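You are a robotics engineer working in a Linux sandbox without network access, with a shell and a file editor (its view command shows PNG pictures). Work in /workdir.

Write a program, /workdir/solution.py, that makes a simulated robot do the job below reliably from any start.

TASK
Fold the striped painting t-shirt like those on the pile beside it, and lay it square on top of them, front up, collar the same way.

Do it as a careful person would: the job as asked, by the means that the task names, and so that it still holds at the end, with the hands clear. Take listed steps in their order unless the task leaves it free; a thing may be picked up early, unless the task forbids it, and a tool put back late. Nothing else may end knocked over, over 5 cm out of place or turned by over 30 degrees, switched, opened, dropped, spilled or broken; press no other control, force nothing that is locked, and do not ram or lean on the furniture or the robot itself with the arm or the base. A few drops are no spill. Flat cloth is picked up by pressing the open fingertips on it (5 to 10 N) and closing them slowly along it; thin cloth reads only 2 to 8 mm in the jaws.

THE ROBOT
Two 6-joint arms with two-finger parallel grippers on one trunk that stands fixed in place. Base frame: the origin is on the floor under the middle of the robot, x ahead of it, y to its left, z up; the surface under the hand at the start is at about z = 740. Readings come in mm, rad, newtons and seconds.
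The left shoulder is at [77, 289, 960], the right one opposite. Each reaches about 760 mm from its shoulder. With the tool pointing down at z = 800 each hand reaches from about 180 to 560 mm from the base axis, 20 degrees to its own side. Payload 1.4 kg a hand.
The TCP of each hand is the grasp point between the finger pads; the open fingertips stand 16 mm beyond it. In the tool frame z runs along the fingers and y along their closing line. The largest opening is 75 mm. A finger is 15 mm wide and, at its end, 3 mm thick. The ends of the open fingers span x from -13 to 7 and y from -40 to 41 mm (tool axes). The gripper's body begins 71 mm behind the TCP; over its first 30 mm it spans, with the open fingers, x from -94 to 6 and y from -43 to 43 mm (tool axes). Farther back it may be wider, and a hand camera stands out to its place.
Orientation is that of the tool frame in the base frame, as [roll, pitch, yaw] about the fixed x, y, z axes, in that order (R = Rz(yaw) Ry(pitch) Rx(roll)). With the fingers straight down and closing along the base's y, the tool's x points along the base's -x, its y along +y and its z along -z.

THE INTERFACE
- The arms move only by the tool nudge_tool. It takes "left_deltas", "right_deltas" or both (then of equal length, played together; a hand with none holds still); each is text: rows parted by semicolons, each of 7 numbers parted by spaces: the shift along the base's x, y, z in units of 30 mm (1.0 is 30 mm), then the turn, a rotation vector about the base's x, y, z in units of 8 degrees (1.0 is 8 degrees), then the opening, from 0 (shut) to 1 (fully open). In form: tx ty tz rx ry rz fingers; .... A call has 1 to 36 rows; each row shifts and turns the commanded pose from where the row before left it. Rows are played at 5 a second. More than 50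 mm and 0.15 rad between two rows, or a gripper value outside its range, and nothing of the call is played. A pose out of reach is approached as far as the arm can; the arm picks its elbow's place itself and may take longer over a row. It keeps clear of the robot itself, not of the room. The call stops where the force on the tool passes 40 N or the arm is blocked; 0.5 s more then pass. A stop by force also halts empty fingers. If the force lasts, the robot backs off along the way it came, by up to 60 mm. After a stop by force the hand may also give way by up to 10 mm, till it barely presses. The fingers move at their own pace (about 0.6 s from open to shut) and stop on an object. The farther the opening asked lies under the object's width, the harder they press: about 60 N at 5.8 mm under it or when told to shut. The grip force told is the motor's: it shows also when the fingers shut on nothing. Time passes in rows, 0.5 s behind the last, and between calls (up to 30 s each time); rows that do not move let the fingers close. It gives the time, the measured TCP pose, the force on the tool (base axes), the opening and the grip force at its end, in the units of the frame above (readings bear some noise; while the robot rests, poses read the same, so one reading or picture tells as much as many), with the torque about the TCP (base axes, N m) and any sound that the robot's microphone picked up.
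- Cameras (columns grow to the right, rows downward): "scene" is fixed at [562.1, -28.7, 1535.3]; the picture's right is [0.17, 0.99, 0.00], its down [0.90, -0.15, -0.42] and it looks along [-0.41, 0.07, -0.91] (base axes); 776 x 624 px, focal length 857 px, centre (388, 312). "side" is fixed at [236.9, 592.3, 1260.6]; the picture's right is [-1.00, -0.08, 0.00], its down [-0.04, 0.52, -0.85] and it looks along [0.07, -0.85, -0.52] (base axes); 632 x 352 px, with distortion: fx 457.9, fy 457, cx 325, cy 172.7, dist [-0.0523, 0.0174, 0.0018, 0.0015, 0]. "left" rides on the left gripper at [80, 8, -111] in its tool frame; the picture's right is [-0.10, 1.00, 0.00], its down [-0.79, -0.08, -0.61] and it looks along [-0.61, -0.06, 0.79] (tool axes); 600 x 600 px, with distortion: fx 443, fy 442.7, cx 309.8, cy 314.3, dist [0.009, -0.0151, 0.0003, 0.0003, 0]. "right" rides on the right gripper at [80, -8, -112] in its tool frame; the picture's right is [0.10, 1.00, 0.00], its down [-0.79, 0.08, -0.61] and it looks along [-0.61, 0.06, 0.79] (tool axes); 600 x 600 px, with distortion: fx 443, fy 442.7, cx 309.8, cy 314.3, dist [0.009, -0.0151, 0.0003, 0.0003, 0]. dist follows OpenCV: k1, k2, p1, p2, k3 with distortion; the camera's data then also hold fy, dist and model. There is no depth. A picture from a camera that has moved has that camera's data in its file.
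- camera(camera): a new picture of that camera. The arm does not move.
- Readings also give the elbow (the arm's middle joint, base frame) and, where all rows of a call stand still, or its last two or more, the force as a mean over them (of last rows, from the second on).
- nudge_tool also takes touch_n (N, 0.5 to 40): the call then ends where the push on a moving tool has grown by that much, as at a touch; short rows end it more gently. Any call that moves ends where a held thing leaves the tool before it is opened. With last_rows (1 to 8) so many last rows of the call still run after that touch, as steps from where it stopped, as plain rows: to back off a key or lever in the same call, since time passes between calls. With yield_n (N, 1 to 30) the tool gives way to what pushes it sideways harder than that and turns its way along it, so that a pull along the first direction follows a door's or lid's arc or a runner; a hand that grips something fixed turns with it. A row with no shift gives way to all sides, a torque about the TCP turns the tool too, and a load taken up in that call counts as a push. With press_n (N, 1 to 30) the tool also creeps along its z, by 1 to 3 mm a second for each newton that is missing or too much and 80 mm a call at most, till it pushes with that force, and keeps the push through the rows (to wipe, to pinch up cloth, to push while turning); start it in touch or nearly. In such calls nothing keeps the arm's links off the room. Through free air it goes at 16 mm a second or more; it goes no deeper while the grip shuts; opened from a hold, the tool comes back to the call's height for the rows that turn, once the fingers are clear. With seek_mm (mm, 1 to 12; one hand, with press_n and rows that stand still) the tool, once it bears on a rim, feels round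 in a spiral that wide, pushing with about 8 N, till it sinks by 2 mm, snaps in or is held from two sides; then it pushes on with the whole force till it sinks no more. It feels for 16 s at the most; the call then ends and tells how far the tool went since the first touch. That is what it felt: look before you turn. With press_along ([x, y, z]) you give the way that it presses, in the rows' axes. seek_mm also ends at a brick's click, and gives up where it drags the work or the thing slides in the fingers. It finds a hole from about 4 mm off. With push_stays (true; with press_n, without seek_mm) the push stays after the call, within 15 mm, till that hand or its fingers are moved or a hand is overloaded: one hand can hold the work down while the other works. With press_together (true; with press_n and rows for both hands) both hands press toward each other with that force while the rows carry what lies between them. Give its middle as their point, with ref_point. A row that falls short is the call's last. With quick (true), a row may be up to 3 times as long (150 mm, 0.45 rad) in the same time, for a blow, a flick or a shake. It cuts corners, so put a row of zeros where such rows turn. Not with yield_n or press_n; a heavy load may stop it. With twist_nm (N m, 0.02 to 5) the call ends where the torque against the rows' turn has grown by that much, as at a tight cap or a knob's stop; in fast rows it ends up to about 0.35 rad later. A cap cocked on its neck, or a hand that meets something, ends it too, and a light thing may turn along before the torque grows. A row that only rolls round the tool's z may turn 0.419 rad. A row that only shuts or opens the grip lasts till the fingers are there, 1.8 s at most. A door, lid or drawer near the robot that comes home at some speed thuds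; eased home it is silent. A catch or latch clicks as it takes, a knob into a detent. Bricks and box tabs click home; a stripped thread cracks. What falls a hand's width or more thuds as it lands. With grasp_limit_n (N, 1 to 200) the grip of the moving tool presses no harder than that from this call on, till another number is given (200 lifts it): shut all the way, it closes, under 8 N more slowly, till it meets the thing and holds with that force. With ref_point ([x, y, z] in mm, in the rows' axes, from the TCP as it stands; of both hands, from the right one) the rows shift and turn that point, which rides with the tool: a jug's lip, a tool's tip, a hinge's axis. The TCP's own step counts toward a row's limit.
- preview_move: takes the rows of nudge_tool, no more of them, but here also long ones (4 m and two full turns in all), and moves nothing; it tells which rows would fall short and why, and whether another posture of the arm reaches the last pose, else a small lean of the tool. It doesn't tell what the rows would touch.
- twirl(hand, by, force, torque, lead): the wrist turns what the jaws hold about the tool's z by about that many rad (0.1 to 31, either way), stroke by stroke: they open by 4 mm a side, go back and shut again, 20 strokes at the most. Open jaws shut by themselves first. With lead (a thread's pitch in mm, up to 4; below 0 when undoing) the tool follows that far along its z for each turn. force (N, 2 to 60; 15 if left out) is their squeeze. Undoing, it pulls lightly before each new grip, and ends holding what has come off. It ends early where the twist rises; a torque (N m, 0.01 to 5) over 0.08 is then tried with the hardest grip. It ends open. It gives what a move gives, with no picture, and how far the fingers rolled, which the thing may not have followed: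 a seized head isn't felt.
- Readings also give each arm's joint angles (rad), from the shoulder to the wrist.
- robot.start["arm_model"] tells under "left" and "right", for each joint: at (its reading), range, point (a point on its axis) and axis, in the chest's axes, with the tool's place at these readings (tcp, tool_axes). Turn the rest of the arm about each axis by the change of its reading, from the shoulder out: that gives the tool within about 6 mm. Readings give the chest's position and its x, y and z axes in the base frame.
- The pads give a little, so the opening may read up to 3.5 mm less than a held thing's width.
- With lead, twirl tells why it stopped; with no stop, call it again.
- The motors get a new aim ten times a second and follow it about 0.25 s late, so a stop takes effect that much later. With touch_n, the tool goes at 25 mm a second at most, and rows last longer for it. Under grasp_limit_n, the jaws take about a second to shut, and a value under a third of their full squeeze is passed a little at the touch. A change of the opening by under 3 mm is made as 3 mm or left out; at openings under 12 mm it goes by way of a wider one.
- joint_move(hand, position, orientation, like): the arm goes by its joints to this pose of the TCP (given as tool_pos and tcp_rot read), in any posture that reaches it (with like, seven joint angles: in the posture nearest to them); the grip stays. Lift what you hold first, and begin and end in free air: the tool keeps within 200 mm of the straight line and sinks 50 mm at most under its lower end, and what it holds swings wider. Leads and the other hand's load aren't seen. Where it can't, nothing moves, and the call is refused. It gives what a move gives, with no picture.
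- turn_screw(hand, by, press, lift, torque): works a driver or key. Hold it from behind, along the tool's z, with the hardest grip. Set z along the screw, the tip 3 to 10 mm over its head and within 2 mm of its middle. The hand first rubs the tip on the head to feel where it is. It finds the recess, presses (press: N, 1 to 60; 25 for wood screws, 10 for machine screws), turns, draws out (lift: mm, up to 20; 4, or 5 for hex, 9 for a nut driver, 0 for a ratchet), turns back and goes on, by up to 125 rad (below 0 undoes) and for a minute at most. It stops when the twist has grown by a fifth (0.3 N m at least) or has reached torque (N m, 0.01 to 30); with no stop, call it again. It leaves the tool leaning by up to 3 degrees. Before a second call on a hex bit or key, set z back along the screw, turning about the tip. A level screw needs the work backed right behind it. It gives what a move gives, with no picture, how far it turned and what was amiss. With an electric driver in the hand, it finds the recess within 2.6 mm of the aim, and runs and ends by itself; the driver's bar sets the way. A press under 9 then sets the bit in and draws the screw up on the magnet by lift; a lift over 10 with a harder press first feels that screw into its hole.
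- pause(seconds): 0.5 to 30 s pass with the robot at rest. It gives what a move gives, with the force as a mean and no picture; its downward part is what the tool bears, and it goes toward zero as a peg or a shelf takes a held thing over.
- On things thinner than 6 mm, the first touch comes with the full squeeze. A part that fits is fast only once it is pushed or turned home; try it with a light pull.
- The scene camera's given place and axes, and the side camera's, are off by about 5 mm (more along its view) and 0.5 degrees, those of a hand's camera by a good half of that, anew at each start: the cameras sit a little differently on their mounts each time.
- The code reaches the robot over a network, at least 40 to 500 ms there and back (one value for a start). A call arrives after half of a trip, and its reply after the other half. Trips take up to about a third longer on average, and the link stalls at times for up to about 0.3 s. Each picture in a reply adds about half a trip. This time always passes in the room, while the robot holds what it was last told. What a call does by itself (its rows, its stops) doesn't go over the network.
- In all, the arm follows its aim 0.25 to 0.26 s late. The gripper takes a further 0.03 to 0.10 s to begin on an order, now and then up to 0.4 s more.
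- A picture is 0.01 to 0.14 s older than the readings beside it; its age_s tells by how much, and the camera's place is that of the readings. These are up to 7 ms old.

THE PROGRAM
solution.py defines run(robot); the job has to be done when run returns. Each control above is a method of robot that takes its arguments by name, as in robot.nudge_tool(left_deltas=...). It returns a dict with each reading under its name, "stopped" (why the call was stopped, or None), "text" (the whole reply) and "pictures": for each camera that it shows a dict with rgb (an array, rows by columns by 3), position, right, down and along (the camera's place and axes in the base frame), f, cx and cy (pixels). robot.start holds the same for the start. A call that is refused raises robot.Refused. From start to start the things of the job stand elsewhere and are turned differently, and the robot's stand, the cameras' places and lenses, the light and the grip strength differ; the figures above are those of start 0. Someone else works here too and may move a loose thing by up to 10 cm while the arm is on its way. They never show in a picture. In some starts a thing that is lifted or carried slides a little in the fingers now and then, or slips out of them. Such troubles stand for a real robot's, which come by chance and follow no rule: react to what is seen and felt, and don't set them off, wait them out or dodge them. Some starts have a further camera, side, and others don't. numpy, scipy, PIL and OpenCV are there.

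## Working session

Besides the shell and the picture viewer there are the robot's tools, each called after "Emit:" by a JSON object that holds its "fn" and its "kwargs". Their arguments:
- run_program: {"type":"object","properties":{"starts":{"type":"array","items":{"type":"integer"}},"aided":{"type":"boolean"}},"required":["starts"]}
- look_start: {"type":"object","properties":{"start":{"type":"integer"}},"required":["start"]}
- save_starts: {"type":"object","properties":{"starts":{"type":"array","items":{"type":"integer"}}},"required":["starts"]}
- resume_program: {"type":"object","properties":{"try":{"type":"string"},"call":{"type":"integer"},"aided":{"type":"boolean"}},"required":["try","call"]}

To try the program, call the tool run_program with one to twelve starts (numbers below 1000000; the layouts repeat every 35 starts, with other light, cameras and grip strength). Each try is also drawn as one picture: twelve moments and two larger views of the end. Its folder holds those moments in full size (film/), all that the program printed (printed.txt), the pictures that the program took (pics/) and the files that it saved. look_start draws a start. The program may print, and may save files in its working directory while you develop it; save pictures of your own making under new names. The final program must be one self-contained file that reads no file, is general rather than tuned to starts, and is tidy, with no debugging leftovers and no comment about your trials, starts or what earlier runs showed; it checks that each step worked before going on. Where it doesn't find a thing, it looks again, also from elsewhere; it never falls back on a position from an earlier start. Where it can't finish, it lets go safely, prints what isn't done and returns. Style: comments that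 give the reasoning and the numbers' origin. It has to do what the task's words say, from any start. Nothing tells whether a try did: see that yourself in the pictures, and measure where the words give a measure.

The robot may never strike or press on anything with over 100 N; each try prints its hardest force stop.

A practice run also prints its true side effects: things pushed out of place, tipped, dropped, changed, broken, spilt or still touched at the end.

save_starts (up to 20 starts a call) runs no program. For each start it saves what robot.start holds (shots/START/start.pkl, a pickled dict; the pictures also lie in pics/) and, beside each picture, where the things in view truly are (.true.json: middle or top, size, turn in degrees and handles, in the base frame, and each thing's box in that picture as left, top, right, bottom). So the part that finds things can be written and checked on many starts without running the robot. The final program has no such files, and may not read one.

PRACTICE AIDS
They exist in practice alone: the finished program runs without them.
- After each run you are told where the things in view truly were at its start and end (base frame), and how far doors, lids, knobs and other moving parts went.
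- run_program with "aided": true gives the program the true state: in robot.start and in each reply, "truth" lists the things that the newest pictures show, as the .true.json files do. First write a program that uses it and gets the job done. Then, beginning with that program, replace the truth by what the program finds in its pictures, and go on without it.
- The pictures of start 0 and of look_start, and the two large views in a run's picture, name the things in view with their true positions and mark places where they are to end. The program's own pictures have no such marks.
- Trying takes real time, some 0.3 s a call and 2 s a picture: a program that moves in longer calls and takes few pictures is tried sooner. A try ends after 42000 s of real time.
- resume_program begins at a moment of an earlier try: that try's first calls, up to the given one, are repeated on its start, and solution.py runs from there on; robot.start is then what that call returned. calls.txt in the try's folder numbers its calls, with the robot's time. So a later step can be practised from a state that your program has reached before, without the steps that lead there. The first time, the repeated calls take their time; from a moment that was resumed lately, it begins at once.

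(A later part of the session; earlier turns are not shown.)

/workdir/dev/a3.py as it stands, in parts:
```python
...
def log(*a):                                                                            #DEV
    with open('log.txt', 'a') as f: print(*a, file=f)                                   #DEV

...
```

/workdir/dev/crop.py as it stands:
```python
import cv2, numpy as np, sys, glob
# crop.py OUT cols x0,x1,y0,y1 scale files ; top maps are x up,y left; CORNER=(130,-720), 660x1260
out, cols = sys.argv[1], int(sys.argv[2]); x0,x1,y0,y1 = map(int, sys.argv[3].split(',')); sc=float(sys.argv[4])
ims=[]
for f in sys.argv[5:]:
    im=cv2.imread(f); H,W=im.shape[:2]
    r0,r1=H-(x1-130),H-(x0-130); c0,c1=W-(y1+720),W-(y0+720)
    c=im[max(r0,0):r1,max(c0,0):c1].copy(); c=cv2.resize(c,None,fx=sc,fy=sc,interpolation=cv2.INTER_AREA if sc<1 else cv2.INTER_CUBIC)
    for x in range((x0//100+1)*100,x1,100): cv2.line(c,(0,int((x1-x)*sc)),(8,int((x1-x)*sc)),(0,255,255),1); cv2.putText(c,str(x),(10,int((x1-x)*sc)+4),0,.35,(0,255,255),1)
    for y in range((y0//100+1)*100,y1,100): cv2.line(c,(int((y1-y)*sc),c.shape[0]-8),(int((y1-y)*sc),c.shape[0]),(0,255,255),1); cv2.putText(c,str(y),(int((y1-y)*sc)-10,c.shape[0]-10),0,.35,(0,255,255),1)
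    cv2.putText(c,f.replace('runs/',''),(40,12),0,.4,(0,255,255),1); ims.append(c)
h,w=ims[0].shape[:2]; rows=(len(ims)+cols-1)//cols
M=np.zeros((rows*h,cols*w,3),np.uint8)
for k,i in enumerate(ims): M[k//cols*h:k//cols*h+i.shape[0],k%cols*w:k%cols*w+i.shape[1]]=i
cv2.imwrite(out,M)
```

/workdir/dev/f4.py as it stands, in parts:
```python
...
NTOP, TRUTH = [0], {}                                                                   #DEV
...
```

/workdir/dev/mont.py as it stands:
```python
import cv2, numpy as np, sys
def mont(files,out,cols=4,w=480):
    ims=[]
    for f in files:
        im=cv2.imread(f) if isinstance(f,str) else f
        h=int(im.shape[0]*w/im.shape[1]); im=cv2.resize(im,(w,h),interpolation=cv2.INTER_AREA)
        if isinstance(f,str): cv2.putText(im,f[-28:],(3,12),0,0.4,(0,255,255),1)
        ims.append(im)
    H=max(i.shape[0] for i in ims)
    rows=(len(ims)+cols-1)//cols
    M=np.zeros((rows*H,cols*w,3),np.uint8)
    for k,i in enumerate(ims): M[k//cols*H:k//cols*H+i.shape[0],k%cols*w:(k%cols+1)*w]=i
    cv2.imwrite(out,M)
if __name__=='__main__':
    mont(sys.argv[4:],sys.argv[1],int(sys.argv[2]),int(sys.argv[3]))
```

View /tmp/a.png

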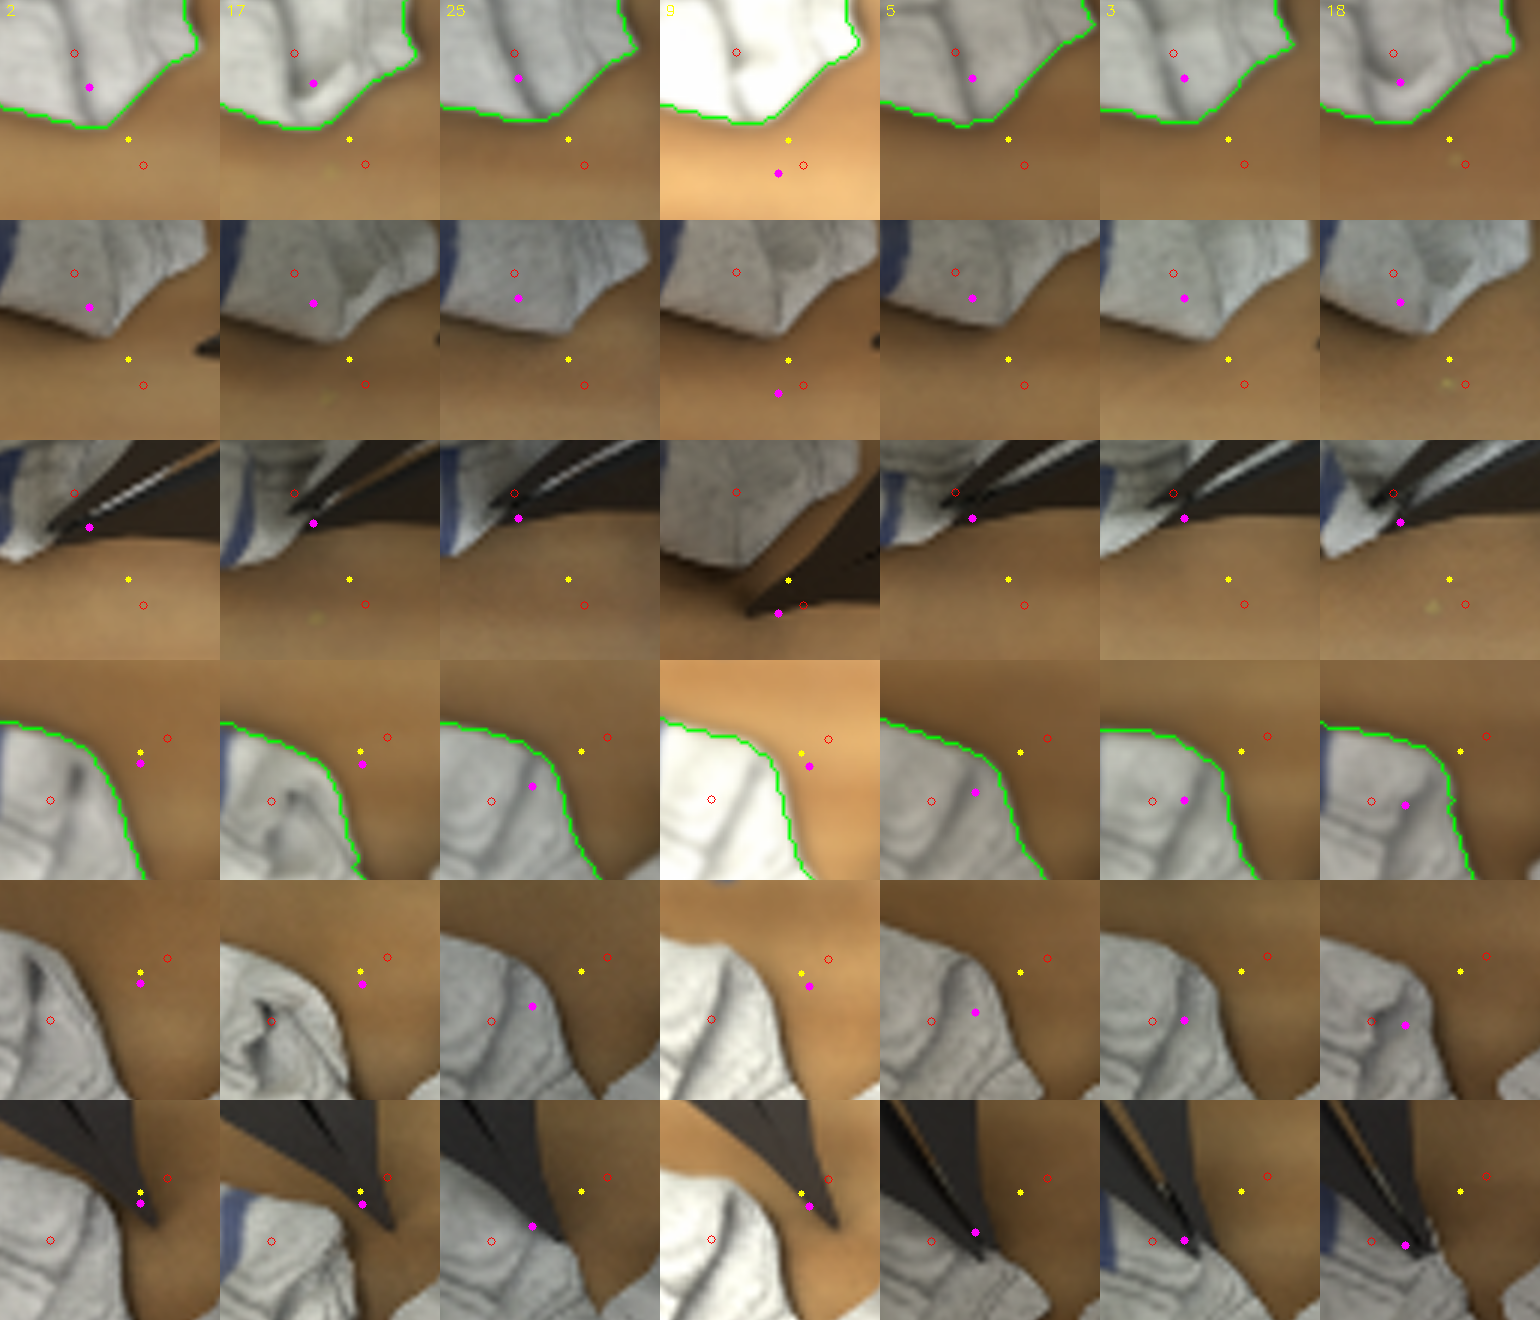

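```bash
cd /workdir; for s in 5 3 18 25; do echo "== $s"; grep -E "TRUTH done|SHAPE" runs/015_start$s/log.txt | sed -n '2p;$p' | cut -c1-220; grep "TRUTH done" runs/015_start$s/log.txt | head -3 | cut -c1-220; done; python3 -c "
import json,glob
f=glob.glob('shots/5/pics/*scene.true.json')[0]; print(open(f).read()[:1500])"
```

```text
== 5
    SHAPE angle -12.9 ends [ 70.6 510.2] corners [349.1  88.6 537.8  88.6] [346.1 508.3 539.2 503.8] widths [187.7 189.8 191.3 194.3 180.8]
    TRUTH done hirt [ 337. -417.  795.] [ 439. -370.  792.  425. -435.  790.  343. -403.  792.  361. -370.  790.] [ 447. -428.  788.] [822.]
    TRUTH done  low [ 416. -174.  750.] [-13.] [0]
    TRUTH done t up [ 415. -164.  771.] [-13.] [0]
    TRUTH done hirt [ 408. -179.  795.] [ 379.  -70.  792.  445.  -96.  790.  397. -170.  793.  358. -145.  789.] [440. -75. 789.] [821.]
== 3
    SHAPE angle -12.2 ends [ 63.2 508.2] corners [354.1  84.5 538.5  83.6] [344.2 508.  537.7 494. ] widths [184.8 184.  184.  188.7 194.7]
    TRUTH done hirt [ 381. -473.  794.] [ 485. -412.  791.  470. -487.  789.  412. -424.  793.  381. -482.  786.] [ 495. -481.  783.] [820.]
    TRUTH done  low [ 421. -164.  750.] [-11.] [0]
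    TRUTH done t up [ 416. -164.  771.] [-11.] [0]
    TRUTH done hirt [ 415. -176.  794.] [ 372.  -64.  792.  443.  -92.  789.  372. -138.  793.  424. -179.  786.] [442. -66. 783.] [822.]
== 18
    SHAPE angle -11.8 ends [ 56.3 501.7] corners [357.2  80.4 545.5  77.3] [359.2 501.7 545.9 491.2] widths [188.3 181.8 182.4 186.2 187.6]
    TRUTH done hirt [ 388. -520.  795.] [ 487. -463.  791.  468. -525.  788.  419. -483.  798.  376. -501.  786.] [ 492. -538.  784.] [830.]
    TRUTH done  low [ 433. -184.  750.] [-11.] [0]
    TRUTH done t up [ 430. -164.  771.] [-11.] [0]
    TRUTH done hirt [ 421. -185.  795.] [ 379.  -79.  791.  438. -107.  788.  391. -148.  798.  402. -194.  786.] [456. -84. 784.] [831.]
== 25
    SHAPE angle -12.5 ends [ 69.8 512.3] corners [361.9  84.1 541.9  87.6] [356.3 511.5 541.1 508.2] widths [180.1 181.6 184.2 187.  182. ]
    TRUTH done hirt [ 336. -371.  794.] [ 437. -319.  793.  426. -389.  789.  353. -348.  797.  358. -308.  792.] [ 447. -389.  783.] [817.]
    TRUTH done  low [ 425. -171.  750.] [-12.] [0]
    TRUTH done t up [ 421. -161.  771.] [-12.] [0]
    TRUTH done hirt [ 416. -179.  795.] [ 384.  -70.  793.  447.  -94.  789.  398. -159.  797.  357. -148.  791.] [454. -75. 784.] [821.]
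{"time_s": 0.0, "things": [{"name": "striped t-shirt", "centre": [455.0, 38.0, 742.0], "corners": [[176.0, 98.0, 742.0], [308.0, -207.0, 742.0], [660.0, -149.0, 743.0], [460.0, 315.0, 743.0]], "top_z": 748.0, "own_corners": [[176.0, 98.0, 742.0], [308.0, -207.0, 742.0], [660.0, -149.0, 743.0], [460.0, 315.0, 743.0]], "lies_open": 1.0, "neck": [641.0, 118.0, 742.0], "box": [265, 76, 776, 573]}, {"name": "folded striped t-shirt", "centre": [330.0, -425.0, 771.0], "size": [189.0, 229.0, 21.0], "yaw": -89.0, "tilt": 0, "foot_top_z": [761.0, 782.0]}, {"name": "folded striped t-shirt", "centre": [340.0, -421.0, 750.0], "size": [189.0, 229.0, 21.0], "yaw": -91.0, "tilt": 0, "foot_top_z": [738.0, 762.0]}]}
```

```bash
cd /workdir; for s in 1 22 25; do echo "== $s"; grep -B3 -A1 "STOPPED" runs/015_start$s/log.txt | cut -c1-250 | sed -e 's/(the readings.*//' ; done | head -50
```

```text
== 1
     off [-0.9  1.8 -1.8 -1.4 -1.3 -5.7] F [-8.3, 10.4, 0.8] [11.2, 4.0, -2.1] w [45. 45.]
    HOVER [181.7 -10.7   0.9] agree 0.27 0.98
.. pinch slack/stand/table/gap [ 8. 14. 35. 17.] rows [0, 5, 11, 0] of 12 end [ 215. -108.  750.   -8.  -30.   -0.  569.  -98.  743.   11.   18.    0.]
[pinch] rows 12 t=28.7 real 46 STOPPED stopped in row 4 (right hand): the force on the tool passed its limit at 41 N 
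     CUT 3 tips [ 211.8 -102.   753.6  565.2 -101.3  744.7] w [45. 45.]
--
    TRUTH pile hirt [488. 168. 747.] [492. 404. 762. 545. 364. 761. 408.  61. 748. 495.  76. 764.] [431. -24. 742.] [768.]
    OFF [  2.4 -32.1] -4.200360573925565
.. clamp slack/stand/table/gap [ 7. 11. 15. 16.] rows [18, 18, 20, 15] of 27 end [ 313. -175.  746.  -32.   31.   -6.  507. -234.  746.  -17.   -6.    0.]
[clamp] rows 36 t=191.1 real 22 STOPPED stopped in row 34 (left hand): the force on the tool passed its limit at 40 N 
     CUT 23 tips [ 293.5 -176.9  750.5  513.8 -237.6  747.3] w [ 0. 75.]
--
    TRUTH pile hirt [488. 168. 747.] [492. 404. 762. 545. 364. 761. 408.  61. 748. 495.  76. 764.] [431. -24. 742.] [768.]
    OFF [  6.5 -19.2] -0.08094890184925418
.. clamp slack/stand/table/gap [ 6. 10. 18. 15.] rows [8, 20, 20, 17] of 27 end [ 318. -171.  746.  -27.   30.   -6.  515. -215.  746.  -13.   -3.    0.]
[clamp] rows 36 t=250.3 real 18 STOPPED stopped in row 34 (left hand): the force on the tool passed its limit at 40 N 
     CUT 22 tips [ 294.2 -163.1  749.8  535.  -218.9  747.3] w [ 0.  74.8]
== 22
    OFF [ -18.7 -259.8] -75.37657038247465
.. push slack/stand/table/gap [  8. 108.  60. 449.] rows [9, 25, 42, 46] of 47 end [ 360.  240. 1000.  -46.    3.    4.  327. -334.  880.  -89.  -15.   -0.]
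[push] rows 36 t=85.3 real 23  
[push] rows 11 t=86.7 real 6 STOPPED stopped in row 4 (right hand): the force on the tool passed its limit at 40 N 
     CUT 39 tips [ 361.   242.6  996.4  337.  -377.   744.4] w [75. 75.]
--
    TRUTH pile t up [ 275. -401.  771.] [-101.] [0]
    TRUTH pile hirt [484. 168. 747.] [460. 417. 754. 547. 364. 755. 400.  53. 745. 465.  83. 760.] [427. -23. 742.] [770.]
.. push slack/stand/table/gap [  8.  58.  60. 308.] rows [0, 17, 12, 7] of 20 end [ 360.  240. 1000.  -45.    4.    3.  269. -289.  880.   91.  -15.    0.]
[push] rows 20 t=310.9 real 9 STOPPED stopped in row 15 (right hand): the force on the tool passed its limit at 40 N 
     CUT 14 tips [ 357.3  239.3  994.9  297.3 -278.3  746.5] w [ 0.  72.8]
== 25
     off [-1.6  4.4  1.7  3.4 -1.   2.8] F [-5.0, 5.0, 0.7] [5.8, 3.9, 0.0] w [44.5 43.7]
    HOVER agree 0.50 0.96
.. pinch slack/stand/table/gap [ 10. 118.  75.  37.] rows [0, 3, 3, 10] of 12 end [396.  31. 743. -58.  20.   6. 534.   2. 743.  29.  19.   6.]
[pinch] rows 12 t=212.9 real 18 STOPPED stopped in row 4 (right hand): the force on the tool passed its limit at 40 N 
     CUT 3 tips [376.   26.9 748.7 539.5 -17.5 745. ] w [44.5 43.7]
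```

```bash
cd /workdir; cat > /tmp/t2.py <<'E'
import re,sys,numpy as np
for s in sys.argv[2:]:
    L=open('/workdir/runs/%s_start%s/log.txt'%(sys.argv[1],s)).read().split('\n'); out=[]; low=None; last=None
    print('==',s,re.findall(r"'squeeze': \d+, 'lean': \d+",L[0]))
    for l in L:
        n=[float(x) for x in re.findall(r'-?\d+\.?\d*',l)]
        m=re.match(r'(\.\.|!!) (push|clamp|turn) ',l)
        if m:
            e=n[-12:]; out.append('\n  %s'%m[2]+(' L z%d p%d r%d R p%d'%(e[2],e[4],e[5],e[10]) if m[2]!='push' else '')) 
        if l.startswith('    TRUTH') and ' low' in l: low=n[:4]
        if l.startswith('    TRUTH') and 't up' in l and low:
            a=np.radians(n[3]+90); d=np.array(low[:2])-n[:2]; cur=(n[0],n[1],n[3]+90,d@[np.cos(a),np.sin(a)],d@[-np.sin(a),np.cos(a)],low[3]-n[3])
            if cur!=last: out.append('| %s (%d,%d,%d) low-up al %.0f ac %.0f a %.0f'%((l.split()[1],)+cur))
            last=cur; low=None
        if 'STOPPED' in l: out.append('STOP')
        if l.startswith('.. drag') or 'TROUBLE' in l and 'reach' in l: out.append('\n  --'); 
        if 'TROUBLE' in l and 'reach' in l: break
    print(' '.join(out))
E
python3 /tmp/t2.py 015 3 7 22 4 5 18 2
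```

```text
== 3 ["'squeeze': 8, 'lean': 43"]
| shirt (380,-475,1) low-up al 10 ac 4 a -2 
  push | shape (383,-219,3) low-up al 13 ac 6 a 0 
  clamp L z746 p43 r0 R p-12 | clamped (384,-216,5) low-up al 14 ac 6 a 0 
  turn L z746 p40 r-3 R p-4 | turned (416,-164,78) low-up al 1 ac -5 a 1 | shape (416,-164,79) low-up al 1 ac -5 a 0 
  -- 
  clamp L z746 p45 r-3 R p-3 | clamped (419,-165,80) low-up al 1 ac -7 a 0 
  turn L z746 p43 r0 R p-12 | turned (386,-209,3) low-up al 5 ac 7 a 1 
  push | pile (395,-471,-1) low-up al 4 ac 1 a 0
== 7 ["'squeeze': 8, 'lean': 37"]
| shirt (330,-375,1) low-up al 10 ac 4 a -2 
  push | shape (329,-217,4) low-up al 13 ac 5 a -1 
  clamp L z746 p37 r0 R p-12 | clamped (336,-222,5) low-up al 10 ac 9 a 0 
  turn L z746 p35 r-3 R p-9 | turned (407,-171,78) low-up al -18 ac 34 a -20 | shape (406,-171,78) low-up al -18 ac 34 a -20 
  clamp L z746 p35 r-1 R p-11 | clamped (400,-175,85) low-up al -32 ac 2 a -10 
  turn L z746 p35 r-3 R p-9 | turned (409,-168,82) low-up al -34 ac 3 a -9 | shape (409,-169,82) low-up al -34 ac 4 a -9 
  clamp L z746 p36 r-1 R p-11 | clamped (410,-166,81) low-up al -33 ac -5 a -4 
  turn L z746 p35 r-3 R p-9 | turned (412,-146,81) low-up al -36 ac -5 a -3 | shape (412,-146,81) low-up al -36 ac -4 a -3 
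  clamp L z746 p10 r38 R p-20 
  --
== 22 ["'squeeze': 8, 'lean': 37"]
| shirt (330,-425,1) low-up al 10 ac 4 a -2 
  push STOP | shape (343,-285,3) low-up al 13 ac 1 a 1 
  push | shape (344,-221,5) low-up al 13 ac 4 a 0 
  clamp L z746 p37 r0 R p-12 | clamped (346,-222,6) low-up al 11 ac 9 a 0 
  turn L z746 p35 r-1 R p-12 | turned (393,-172,77) low-up al -6 ac 31 a -22 
  clamp L z746 p29 r-4 R p-12 
  turn L z746 p36 r0 R p-12 | turned (400,-178,73) low-up al -15 ac 22 a -11 | shape (398,-178,74) low-up al -13 ac 21 a -12 
  clamp L z746 p20 r46 R p-7 
  --
== 4 ["'squeeze': 8, 'lean': 43"]
| shirt (330,-375,1) low-up al 10 ac 4 a -2 
  push | shape (330,-220,3) low-up al 12 ac 5 a -1 
  clamp L z746 p43 r0 R p-12 | clamped (356,-223,4) low-up al -10 ac 8 a 0 
  turn L z746 p36 r-4 R p-8 | turned (414,-141,76) low-up al -53 ac 24 a -12 | shape (416,-141,78) low-up al -53 ac 28 a -14 
  clamp L z746 p21 r44 R p-10 
  --
== 5 ["'squeeze': 5, 'lean': 37"]
| shirt (330,-425,1) low-up al 10 ac 4 a -2 
  push | shape (331,-220,3) low-up al 12 ac 5 a 0 
  clamp L z746 p37 r0 R p-12 | clamped (331,-223,5) low-up al 13 ac 6 a 0 
  turn L z746 p27 r-7 R p-5 | turned (416,-164,77) low-up al -10 ac -3 a 0 | shape (415,-164,77) low-up al -10 ac -3 a 0 
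  -- 
  clamp L z746 p30 r-6 R p-5 | clamped (418,-165,78) low-up al -9 ac -4 a 0 
  turn L z746 p37 r0 R p-12 | turned (338,-213,3) low-up al -6 ac 5 a 1 
  push | pile (353,-420,-2) low-up al -7 ac 2 a 1
== 18 ["'squeeze': 3, 'lean': 43"]
| shirt (380,-525,1) low-up al 10 ac 4 a -2 
  push | shape (385,-220,3) low-up al 13 ac 5 a 0 
  clamp L z746 p43 r0 R p-12 
  turn L z746 p33 r-5 R p0 | turned (423,-192,77) low-up al -3 ac 4 a -5 | shape (425,-196,80) low-up al 1 ac 8 a -8 
  clamp L z746 p35 r-5 R p-2 | clamped (430,-197,79) low-up al -0 ac 2 a -7 
  turn L z746 p32 r-5 R p1 | turned (427,-176,80) low-up al -13 ac -2 a -4 
  clamp L z746 p37 r-3 R p0 | clamped (434,-177,80) low-up al -13 ac -1 a -5 
  turn L z746 p32 r-5 R p0 | turned (430,-164,79) low-up al -19 ac -7 a 0 
  -- 
  clamp L z746 p38 r-1 R p2 | clamped (439,-168,80) low-up al -19 ac -5 a -1 
  turn L z746 p43 r0 R p-12 | turned (408,-201,10) low-up al -14 ac 9 a 2 
  clamp L z746 p43 r0 R p-12 | clamped (408,-200,10) low-up al -14 ac 8 a 2 
  turn L z746 p43 r0 R p-12 | turned (405,-203,9) low-up al -13 ac 10 a 2 
  clamp L z746 p43 r0 R p-12 | clamped (405,-202,10) low-up al -13 ac 9 a 1 
  turn L z746 p43 r0 R p-12 | turned (400,-204,8) low-up al -8 ac 10 a 2 
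  push | pile (412,-524,-3) low-up al -8 ac 5 a 2
== 2 ["'squeeze': 5, 'lean': 37"]
| shirt (330,-475,1) low-up al 10 ac 4 a -2 
  push | shape (335,-219,3) low-up al 13 ac 5 a 0 
  clamp L z746 p37 r0 R p-12 | clamped (335,-219,4) low-up al 13 ac 5 a -1 
  turn L z746 p29 r-4 R p-5 | turned (410,-171,78) low-up al -9 ac 24 a -17 | shape (410,-171,78) low-up al -9 ac 24 a -16 
  clamp L z746 p31 r-5 R p-6 | clamped (408,-179,84) low-up al -12 ac 9 a -14 
  turn L z746 p37 r0 R p-12 | turned (327,-211,4) low-up al -5 ac 8 a 2 
  push | pile (334,-470,-2) low-up al -7 ac 1 a 1
```

```bash
cd /workdir; python3 dev/mont.py /tmp/a.png 3 520 $(python3 dev/picat.py clamp1:scene,clamp1:side,lag1:scene runs/015_start{4,7,3}); for s in 4 7 3; do grep -A6 -m1 "^.. clamp" runs/015_start$s/log.txt | grep -E "clamp s|off" | cut -c1-200;  grep -A4 -m1 "^.. turn" runs/015_start$s/log.txt | grep -E "turn s|off" | cut -c1-200; done
```

```text
.. clamp slack/stand/table/gap [  8. 105.  21.  95.] rows [7, 26, 28, 34] of 36 end [ 323. -118.  746.  -86.   43.    0.  337. -320.  746.  -86.  -12.   -0.]
     off [  5.  -20.   16.   -6.6  11.1  -3. ] F [-3.0, 5.5, 1.5] [-0.5, -2.4, -0.4] w [ 0.  74.8]
.. turn slack/stand/table/gap [ 8. 12. 22. 21.] rows [15, 12, 0, 12] of 17 end [ 310. -146.  746.  -20.   36.   -4.  507. -192.  746.  -14.   -8.    0.]
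     off [ 23.8 -22.2  23.3 -10.5  -2.5  -3.7] F [-2.6, 0.9, 1.1] [10.2, -3.2, 1.1] w [ 0.  74.6]
.. clamp slack/stand/table/gap [  8. 108.  37.  70.] rows [7, 26, 28, 34] of 36 end [ 324. -115.  746.  -86.   37.    0.  338. -318.  746.  -86.  -12.   -0.]
     off [  6.2 -20.4  17.1  -6.3   8.6  -2.5] F [-1.0, 5.7, 1.2] [1.4, -3.9, -0.8] w [ 0. 75.]
.. turn slack/stand/table/gap [ 8. 12. 37. 15.] rows [16, 12, 0, 12] of 17 end [ 311. -148.  746.  -15.   35.   -3.  508. -192.  746.  -13.   -9.    0.]
     off [ 23.6 -17.6  22.  -10.9  -1.8  -6.2] F [-1.9, -2.9, 1.1] [-5.4, -3.2, 0.2] w [ 0. 75.]
.. clamp slack/stand/table/gap [  8. 165.  21.  71.] rows [8, 26, 28, 34] of 36 end [ 381. -111.  746.  -87.   43.    0.  391. -313.  746.  -87.  -12.    0.]
     off [  2.6 -14.3  12.2  -4.7   9.4  -0.6] F [-4.0, 7.3, -0.4] [0.9, -5.3, -0.1] w [ 0.  74.9]
.. turn slack/stand/table/gap [ 7. 12. 21. 15.] rows [15, 12, 0, 12] of 17 end [ 318. -138.  746.  -16.   40.   -3.  516. -182.  746.  -13.   -4.    0.]
     off [ 13.5 -17.9  14.4  -5.9  -7.   -4.9] F [-2.7, -2.7, 1.4] [10.6, -2.4, 0.9] w [ 0.  74.9]
```

View /tmp/a.png

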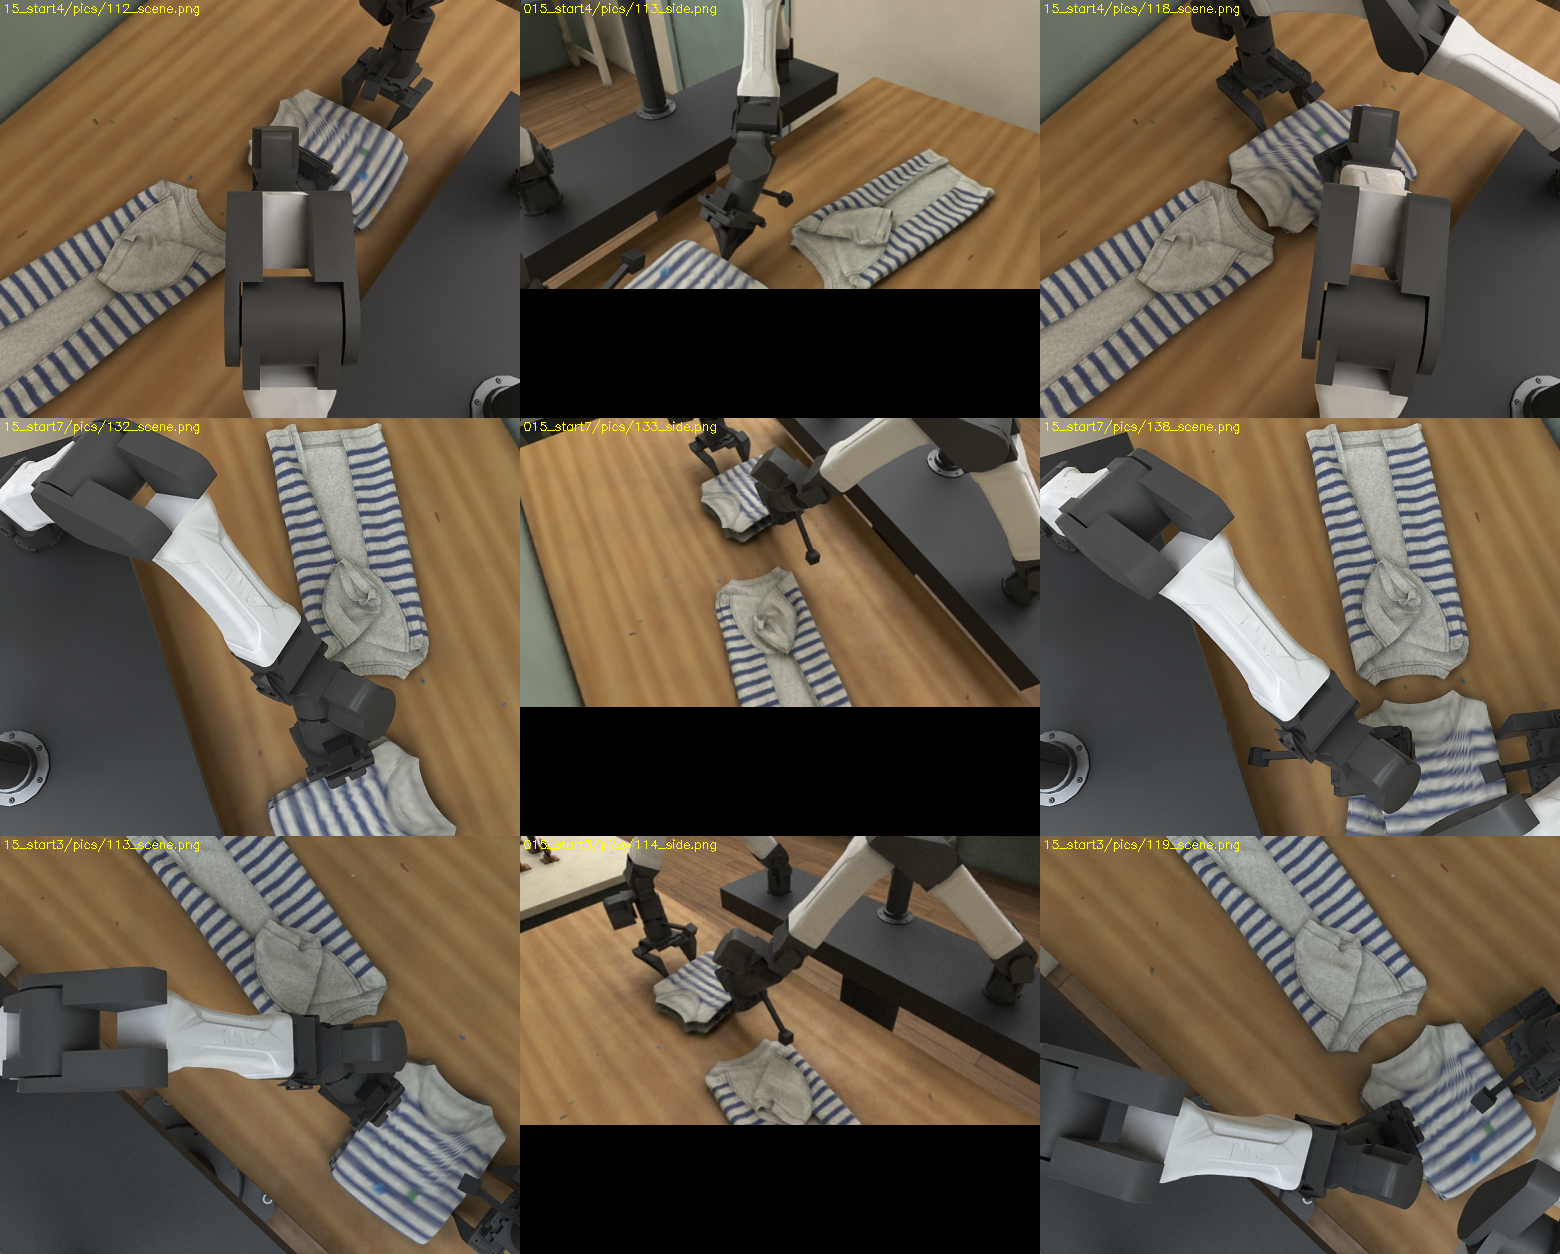

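```bash
cd /workdir; for s in 1 8 18 9 2 5 17 25 7 22 3 4; do echo -n "$s $(head -1 runs/015_start$s/log.txt | grep -o "'squeeze': [0-9], 'lean': [0-9]*" | tr -dc '0-9 ') | "; for t in push clamp turn; do grep -A6 -m1 -E "^(\.\.|!!) $t" runs/015_start$s/log.txt | grep -m1 " off" | sed -e 's/ *off//; s/ F .*//' | tr '\n' ' '; done; echo; done; python3 - <<'E'
import json,glob
import pickle
d=pickle.load(open('shots/5/start.pkl','rb')); print([k for k in d]); 
E
```

```text
1  3  37 |  [ 2.2 -2.7 -4.6 -1.4 -0.4 -2.9]  [  5.9 -14.2  10.   -6.3   7.1  -0.2]  [  4.9 -24.3  12.3  -2.8  -1.3  -2.4] 
8  3  37 |  [ 1.7  1.4  0.8 -3.7  0.9 -4.5]  [  2.4 -12.5  11.8  -4.    7.3  -0.1]  [  4.6 -22.6  17.2  -5.6   1.6  -2.2] 
18  3  43 |  [-1.1  3.1 -4.4 -1.1 -1.1 -3.9]  [ 2.3 -9.5  6.8 -4.   8.2  0.9]  [  8.4 -23.4  13.4  -3.6   0.1  -0.8] 
9  3  43 |  [ 0.1  1.  -2.6 -2.3 -1.3 -5.8]  [  1.2 -10.6   8.1  -4.6   9.8  -2.8]  [  7.  -18.1  13.1  -5.8  -0.9  -3.2] 
2  5  37 |  [ 0.3  0.9 -2.2 -0.5  0.4 -4.6]  [  4.6 -17.4  12.2  -4.7  10.7  -0.5]  [ 15.2 -21.4  19.4  -7.1  -2.9  -4.3] 
5  5  37 |  [ 0.6 -0.9 -3.  -3.9  0.7 -2.7]  [  5.1 -13.2   3.9  -4.    7.9  -0.5]  [ 10.  -10.7   1.4  -3.7  -0.5  -2.6] 
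17  5  43 |  [ 0.7  0.2 -1.1 -4.3  1.4 -7.4]  [  2.9 -13.4   9.7  -6.6   9.   -2.3]  [ 10.1 -18.5  16.2  -7.7  -1.1  -4.9] 
25  5  43 |  [-0.5  0.8  0.6 -0.8  0.9 -4. ]  [  4.3 -14.5  13.5  -5.5  11.    1.4]  [ 10.1 -17.2  14.9  -8.   -1.5  -3.2] 
7  8  37 |  [ 0.8  1.   0.1 -1.1 -0.1 -4.8]  [  6.2 -20.4  17.1  -6.3   8.6  -2.5]  [ 23.6 -17.6  22.  -10.9  -1.8  -6.2] 
22  8  37 |  [  3.5 -23.6  15.2  -9.3  15.   -2.8]  [ 29.2 -17.   21.2  -9.    0.4  -5.9] 
3  8  43 |  [-0.8  1.1 -2.4 -0.6 -1.7 -2.8]  [  2.6 -14.3  12.2  -4.7   9.4  -0.6]  [ 13.5 -17.9  14.4  -5.9  -7.   -4.9] 
4  8  43 |  [-0.   1.2 -2.  -2.5  1.  -6.8]  [  5.  -20.   16.   -6.6  11.1  -3. ]  [ 23.8 -22.2  23.3 -10.5  -2.5  -3.7] 
['stopped', 'text', 'time_s', 'left_tool_pos', 'left_tcp_rot', 'left_contact_force', 'left_torque', 'left_width', 'left_grasp_force', 'left_joint angles', 'left_elbow', 'right_tool_pos', 'right_tcp_rot', 'right_contact_force', 'right_torque', 'right_width', 'right_grasp_force', 'right_joint angles', 'right_elbow', 'chest position', 'chest axes', 'pictures', 'arm_model']
```

```bash
cd /workdir; F=""; for s in 1 2 7 8 5 22 18 17 3 9 25 4; do F="$F $(ls runs/015_start$s/top*_shape.png | sed -n 2p)"; done; python3 dev/crop.py /tmp/a.png 3 330,650,-70,450 1.0 $F; grep -h "PILE" runs/015_start{7,8,22,4,5}/log.txt | sed -e 's/meant.*agree/agree/' | awk '{printf "%s %s %s %s | ", $(NF-4), $(NF-3), $(NF-1), $NF} END{print ""}'
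```

```text
0.99 1.00 0.00 0.10 | 0.81 1.00 0.00 0.08 | 0.79 1.00 0.09 0.00 | 0.80 1.00 0.00 0.13 | 0.90 1.00 0.00 0.09 | 0.89 0.87 0.00 0.02 | 0.91 0.96 0.00 0.00 | 0.67 0.98 0.00 0.00 | 0.87 0.92 0.00 0.00 | 0.61 0.99 0.00 0.00 | 0.65 0.99 0.00 0.00 | 0.66 0.97 0.00 0.00 | 0.61 0.99 0.00 0.00 | 0.66 0.99 0.00 0.00 | 0.68 0.95 0.00 0.00 | 0.87 0.97 0.00 0.01 | 0.91 0.99 0.00 0.00 | 0.76 1.00 0.00 0.01 | 1.00 1.00 0.00 0.05 | 0.79 1.00 0.00 0.09 | 0.82 1.00 0.00 0.09 | 0.91 1.00 0.00 0.05 | 0.93 0.91 0.00 0.00 | 0.92 0.94 0.00 0.00 | 0.93 0.95 0.00 0.00 | 0.93 0.94 0.00 0.00 | 0.88 0.97 0.00 0.00 | 1.00 1.00 0.00 0.08 | 0.82 1.00 0.00 0.10 | 1.00 1.00 0.00 0.10 | 0.91 1.00 0.00 0.09 | 0.87 0.91 0.01 0.00 | 0.89 0.96 0.00 0.00 | 0.89 0.96 0.00 0.00 | 0.86 0.97 0.00 0.00 | 0.72 1.00 0.00 0.00 | 0.66 1.00 0.00 0.01 | 0.89 0.99 0.00 0.04 | 0.97 1.00 0.00 0.08 | 0.85 1.00 0.06 0.00 | 0.85 1.00 0.00 0.12 | 0.91 1.00 0.00 0.07 | 0.88 0.85 0.00 0.00 | 0.69 0.91 0.00 0.00 | 0.73 0.93 0.00 0.00 | 0.80 0.84 0.00 0.00 | 0.88 0.86 0.02 0.00 | 0.87 0.89 0.01 0.00 | 0.93 0.87 0.00 0.00 | 0.85 0.92 0.00 0.00 | 0.77 1.00 0.00 0.00 | 0.88 0.80 0.06 0.00 | 1.00 1.00 0.00 0.07 | 0.84 1.00 0.00 0.09 | 0.82 1.00 0.00 0.10 | 0.91 1.00 0.00 0.07 | 0.90 0.99 0.00 0.03 | 0.92 0.99 0.00 0.21 | 0.76 0.98 0.00 0.15 | 
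```

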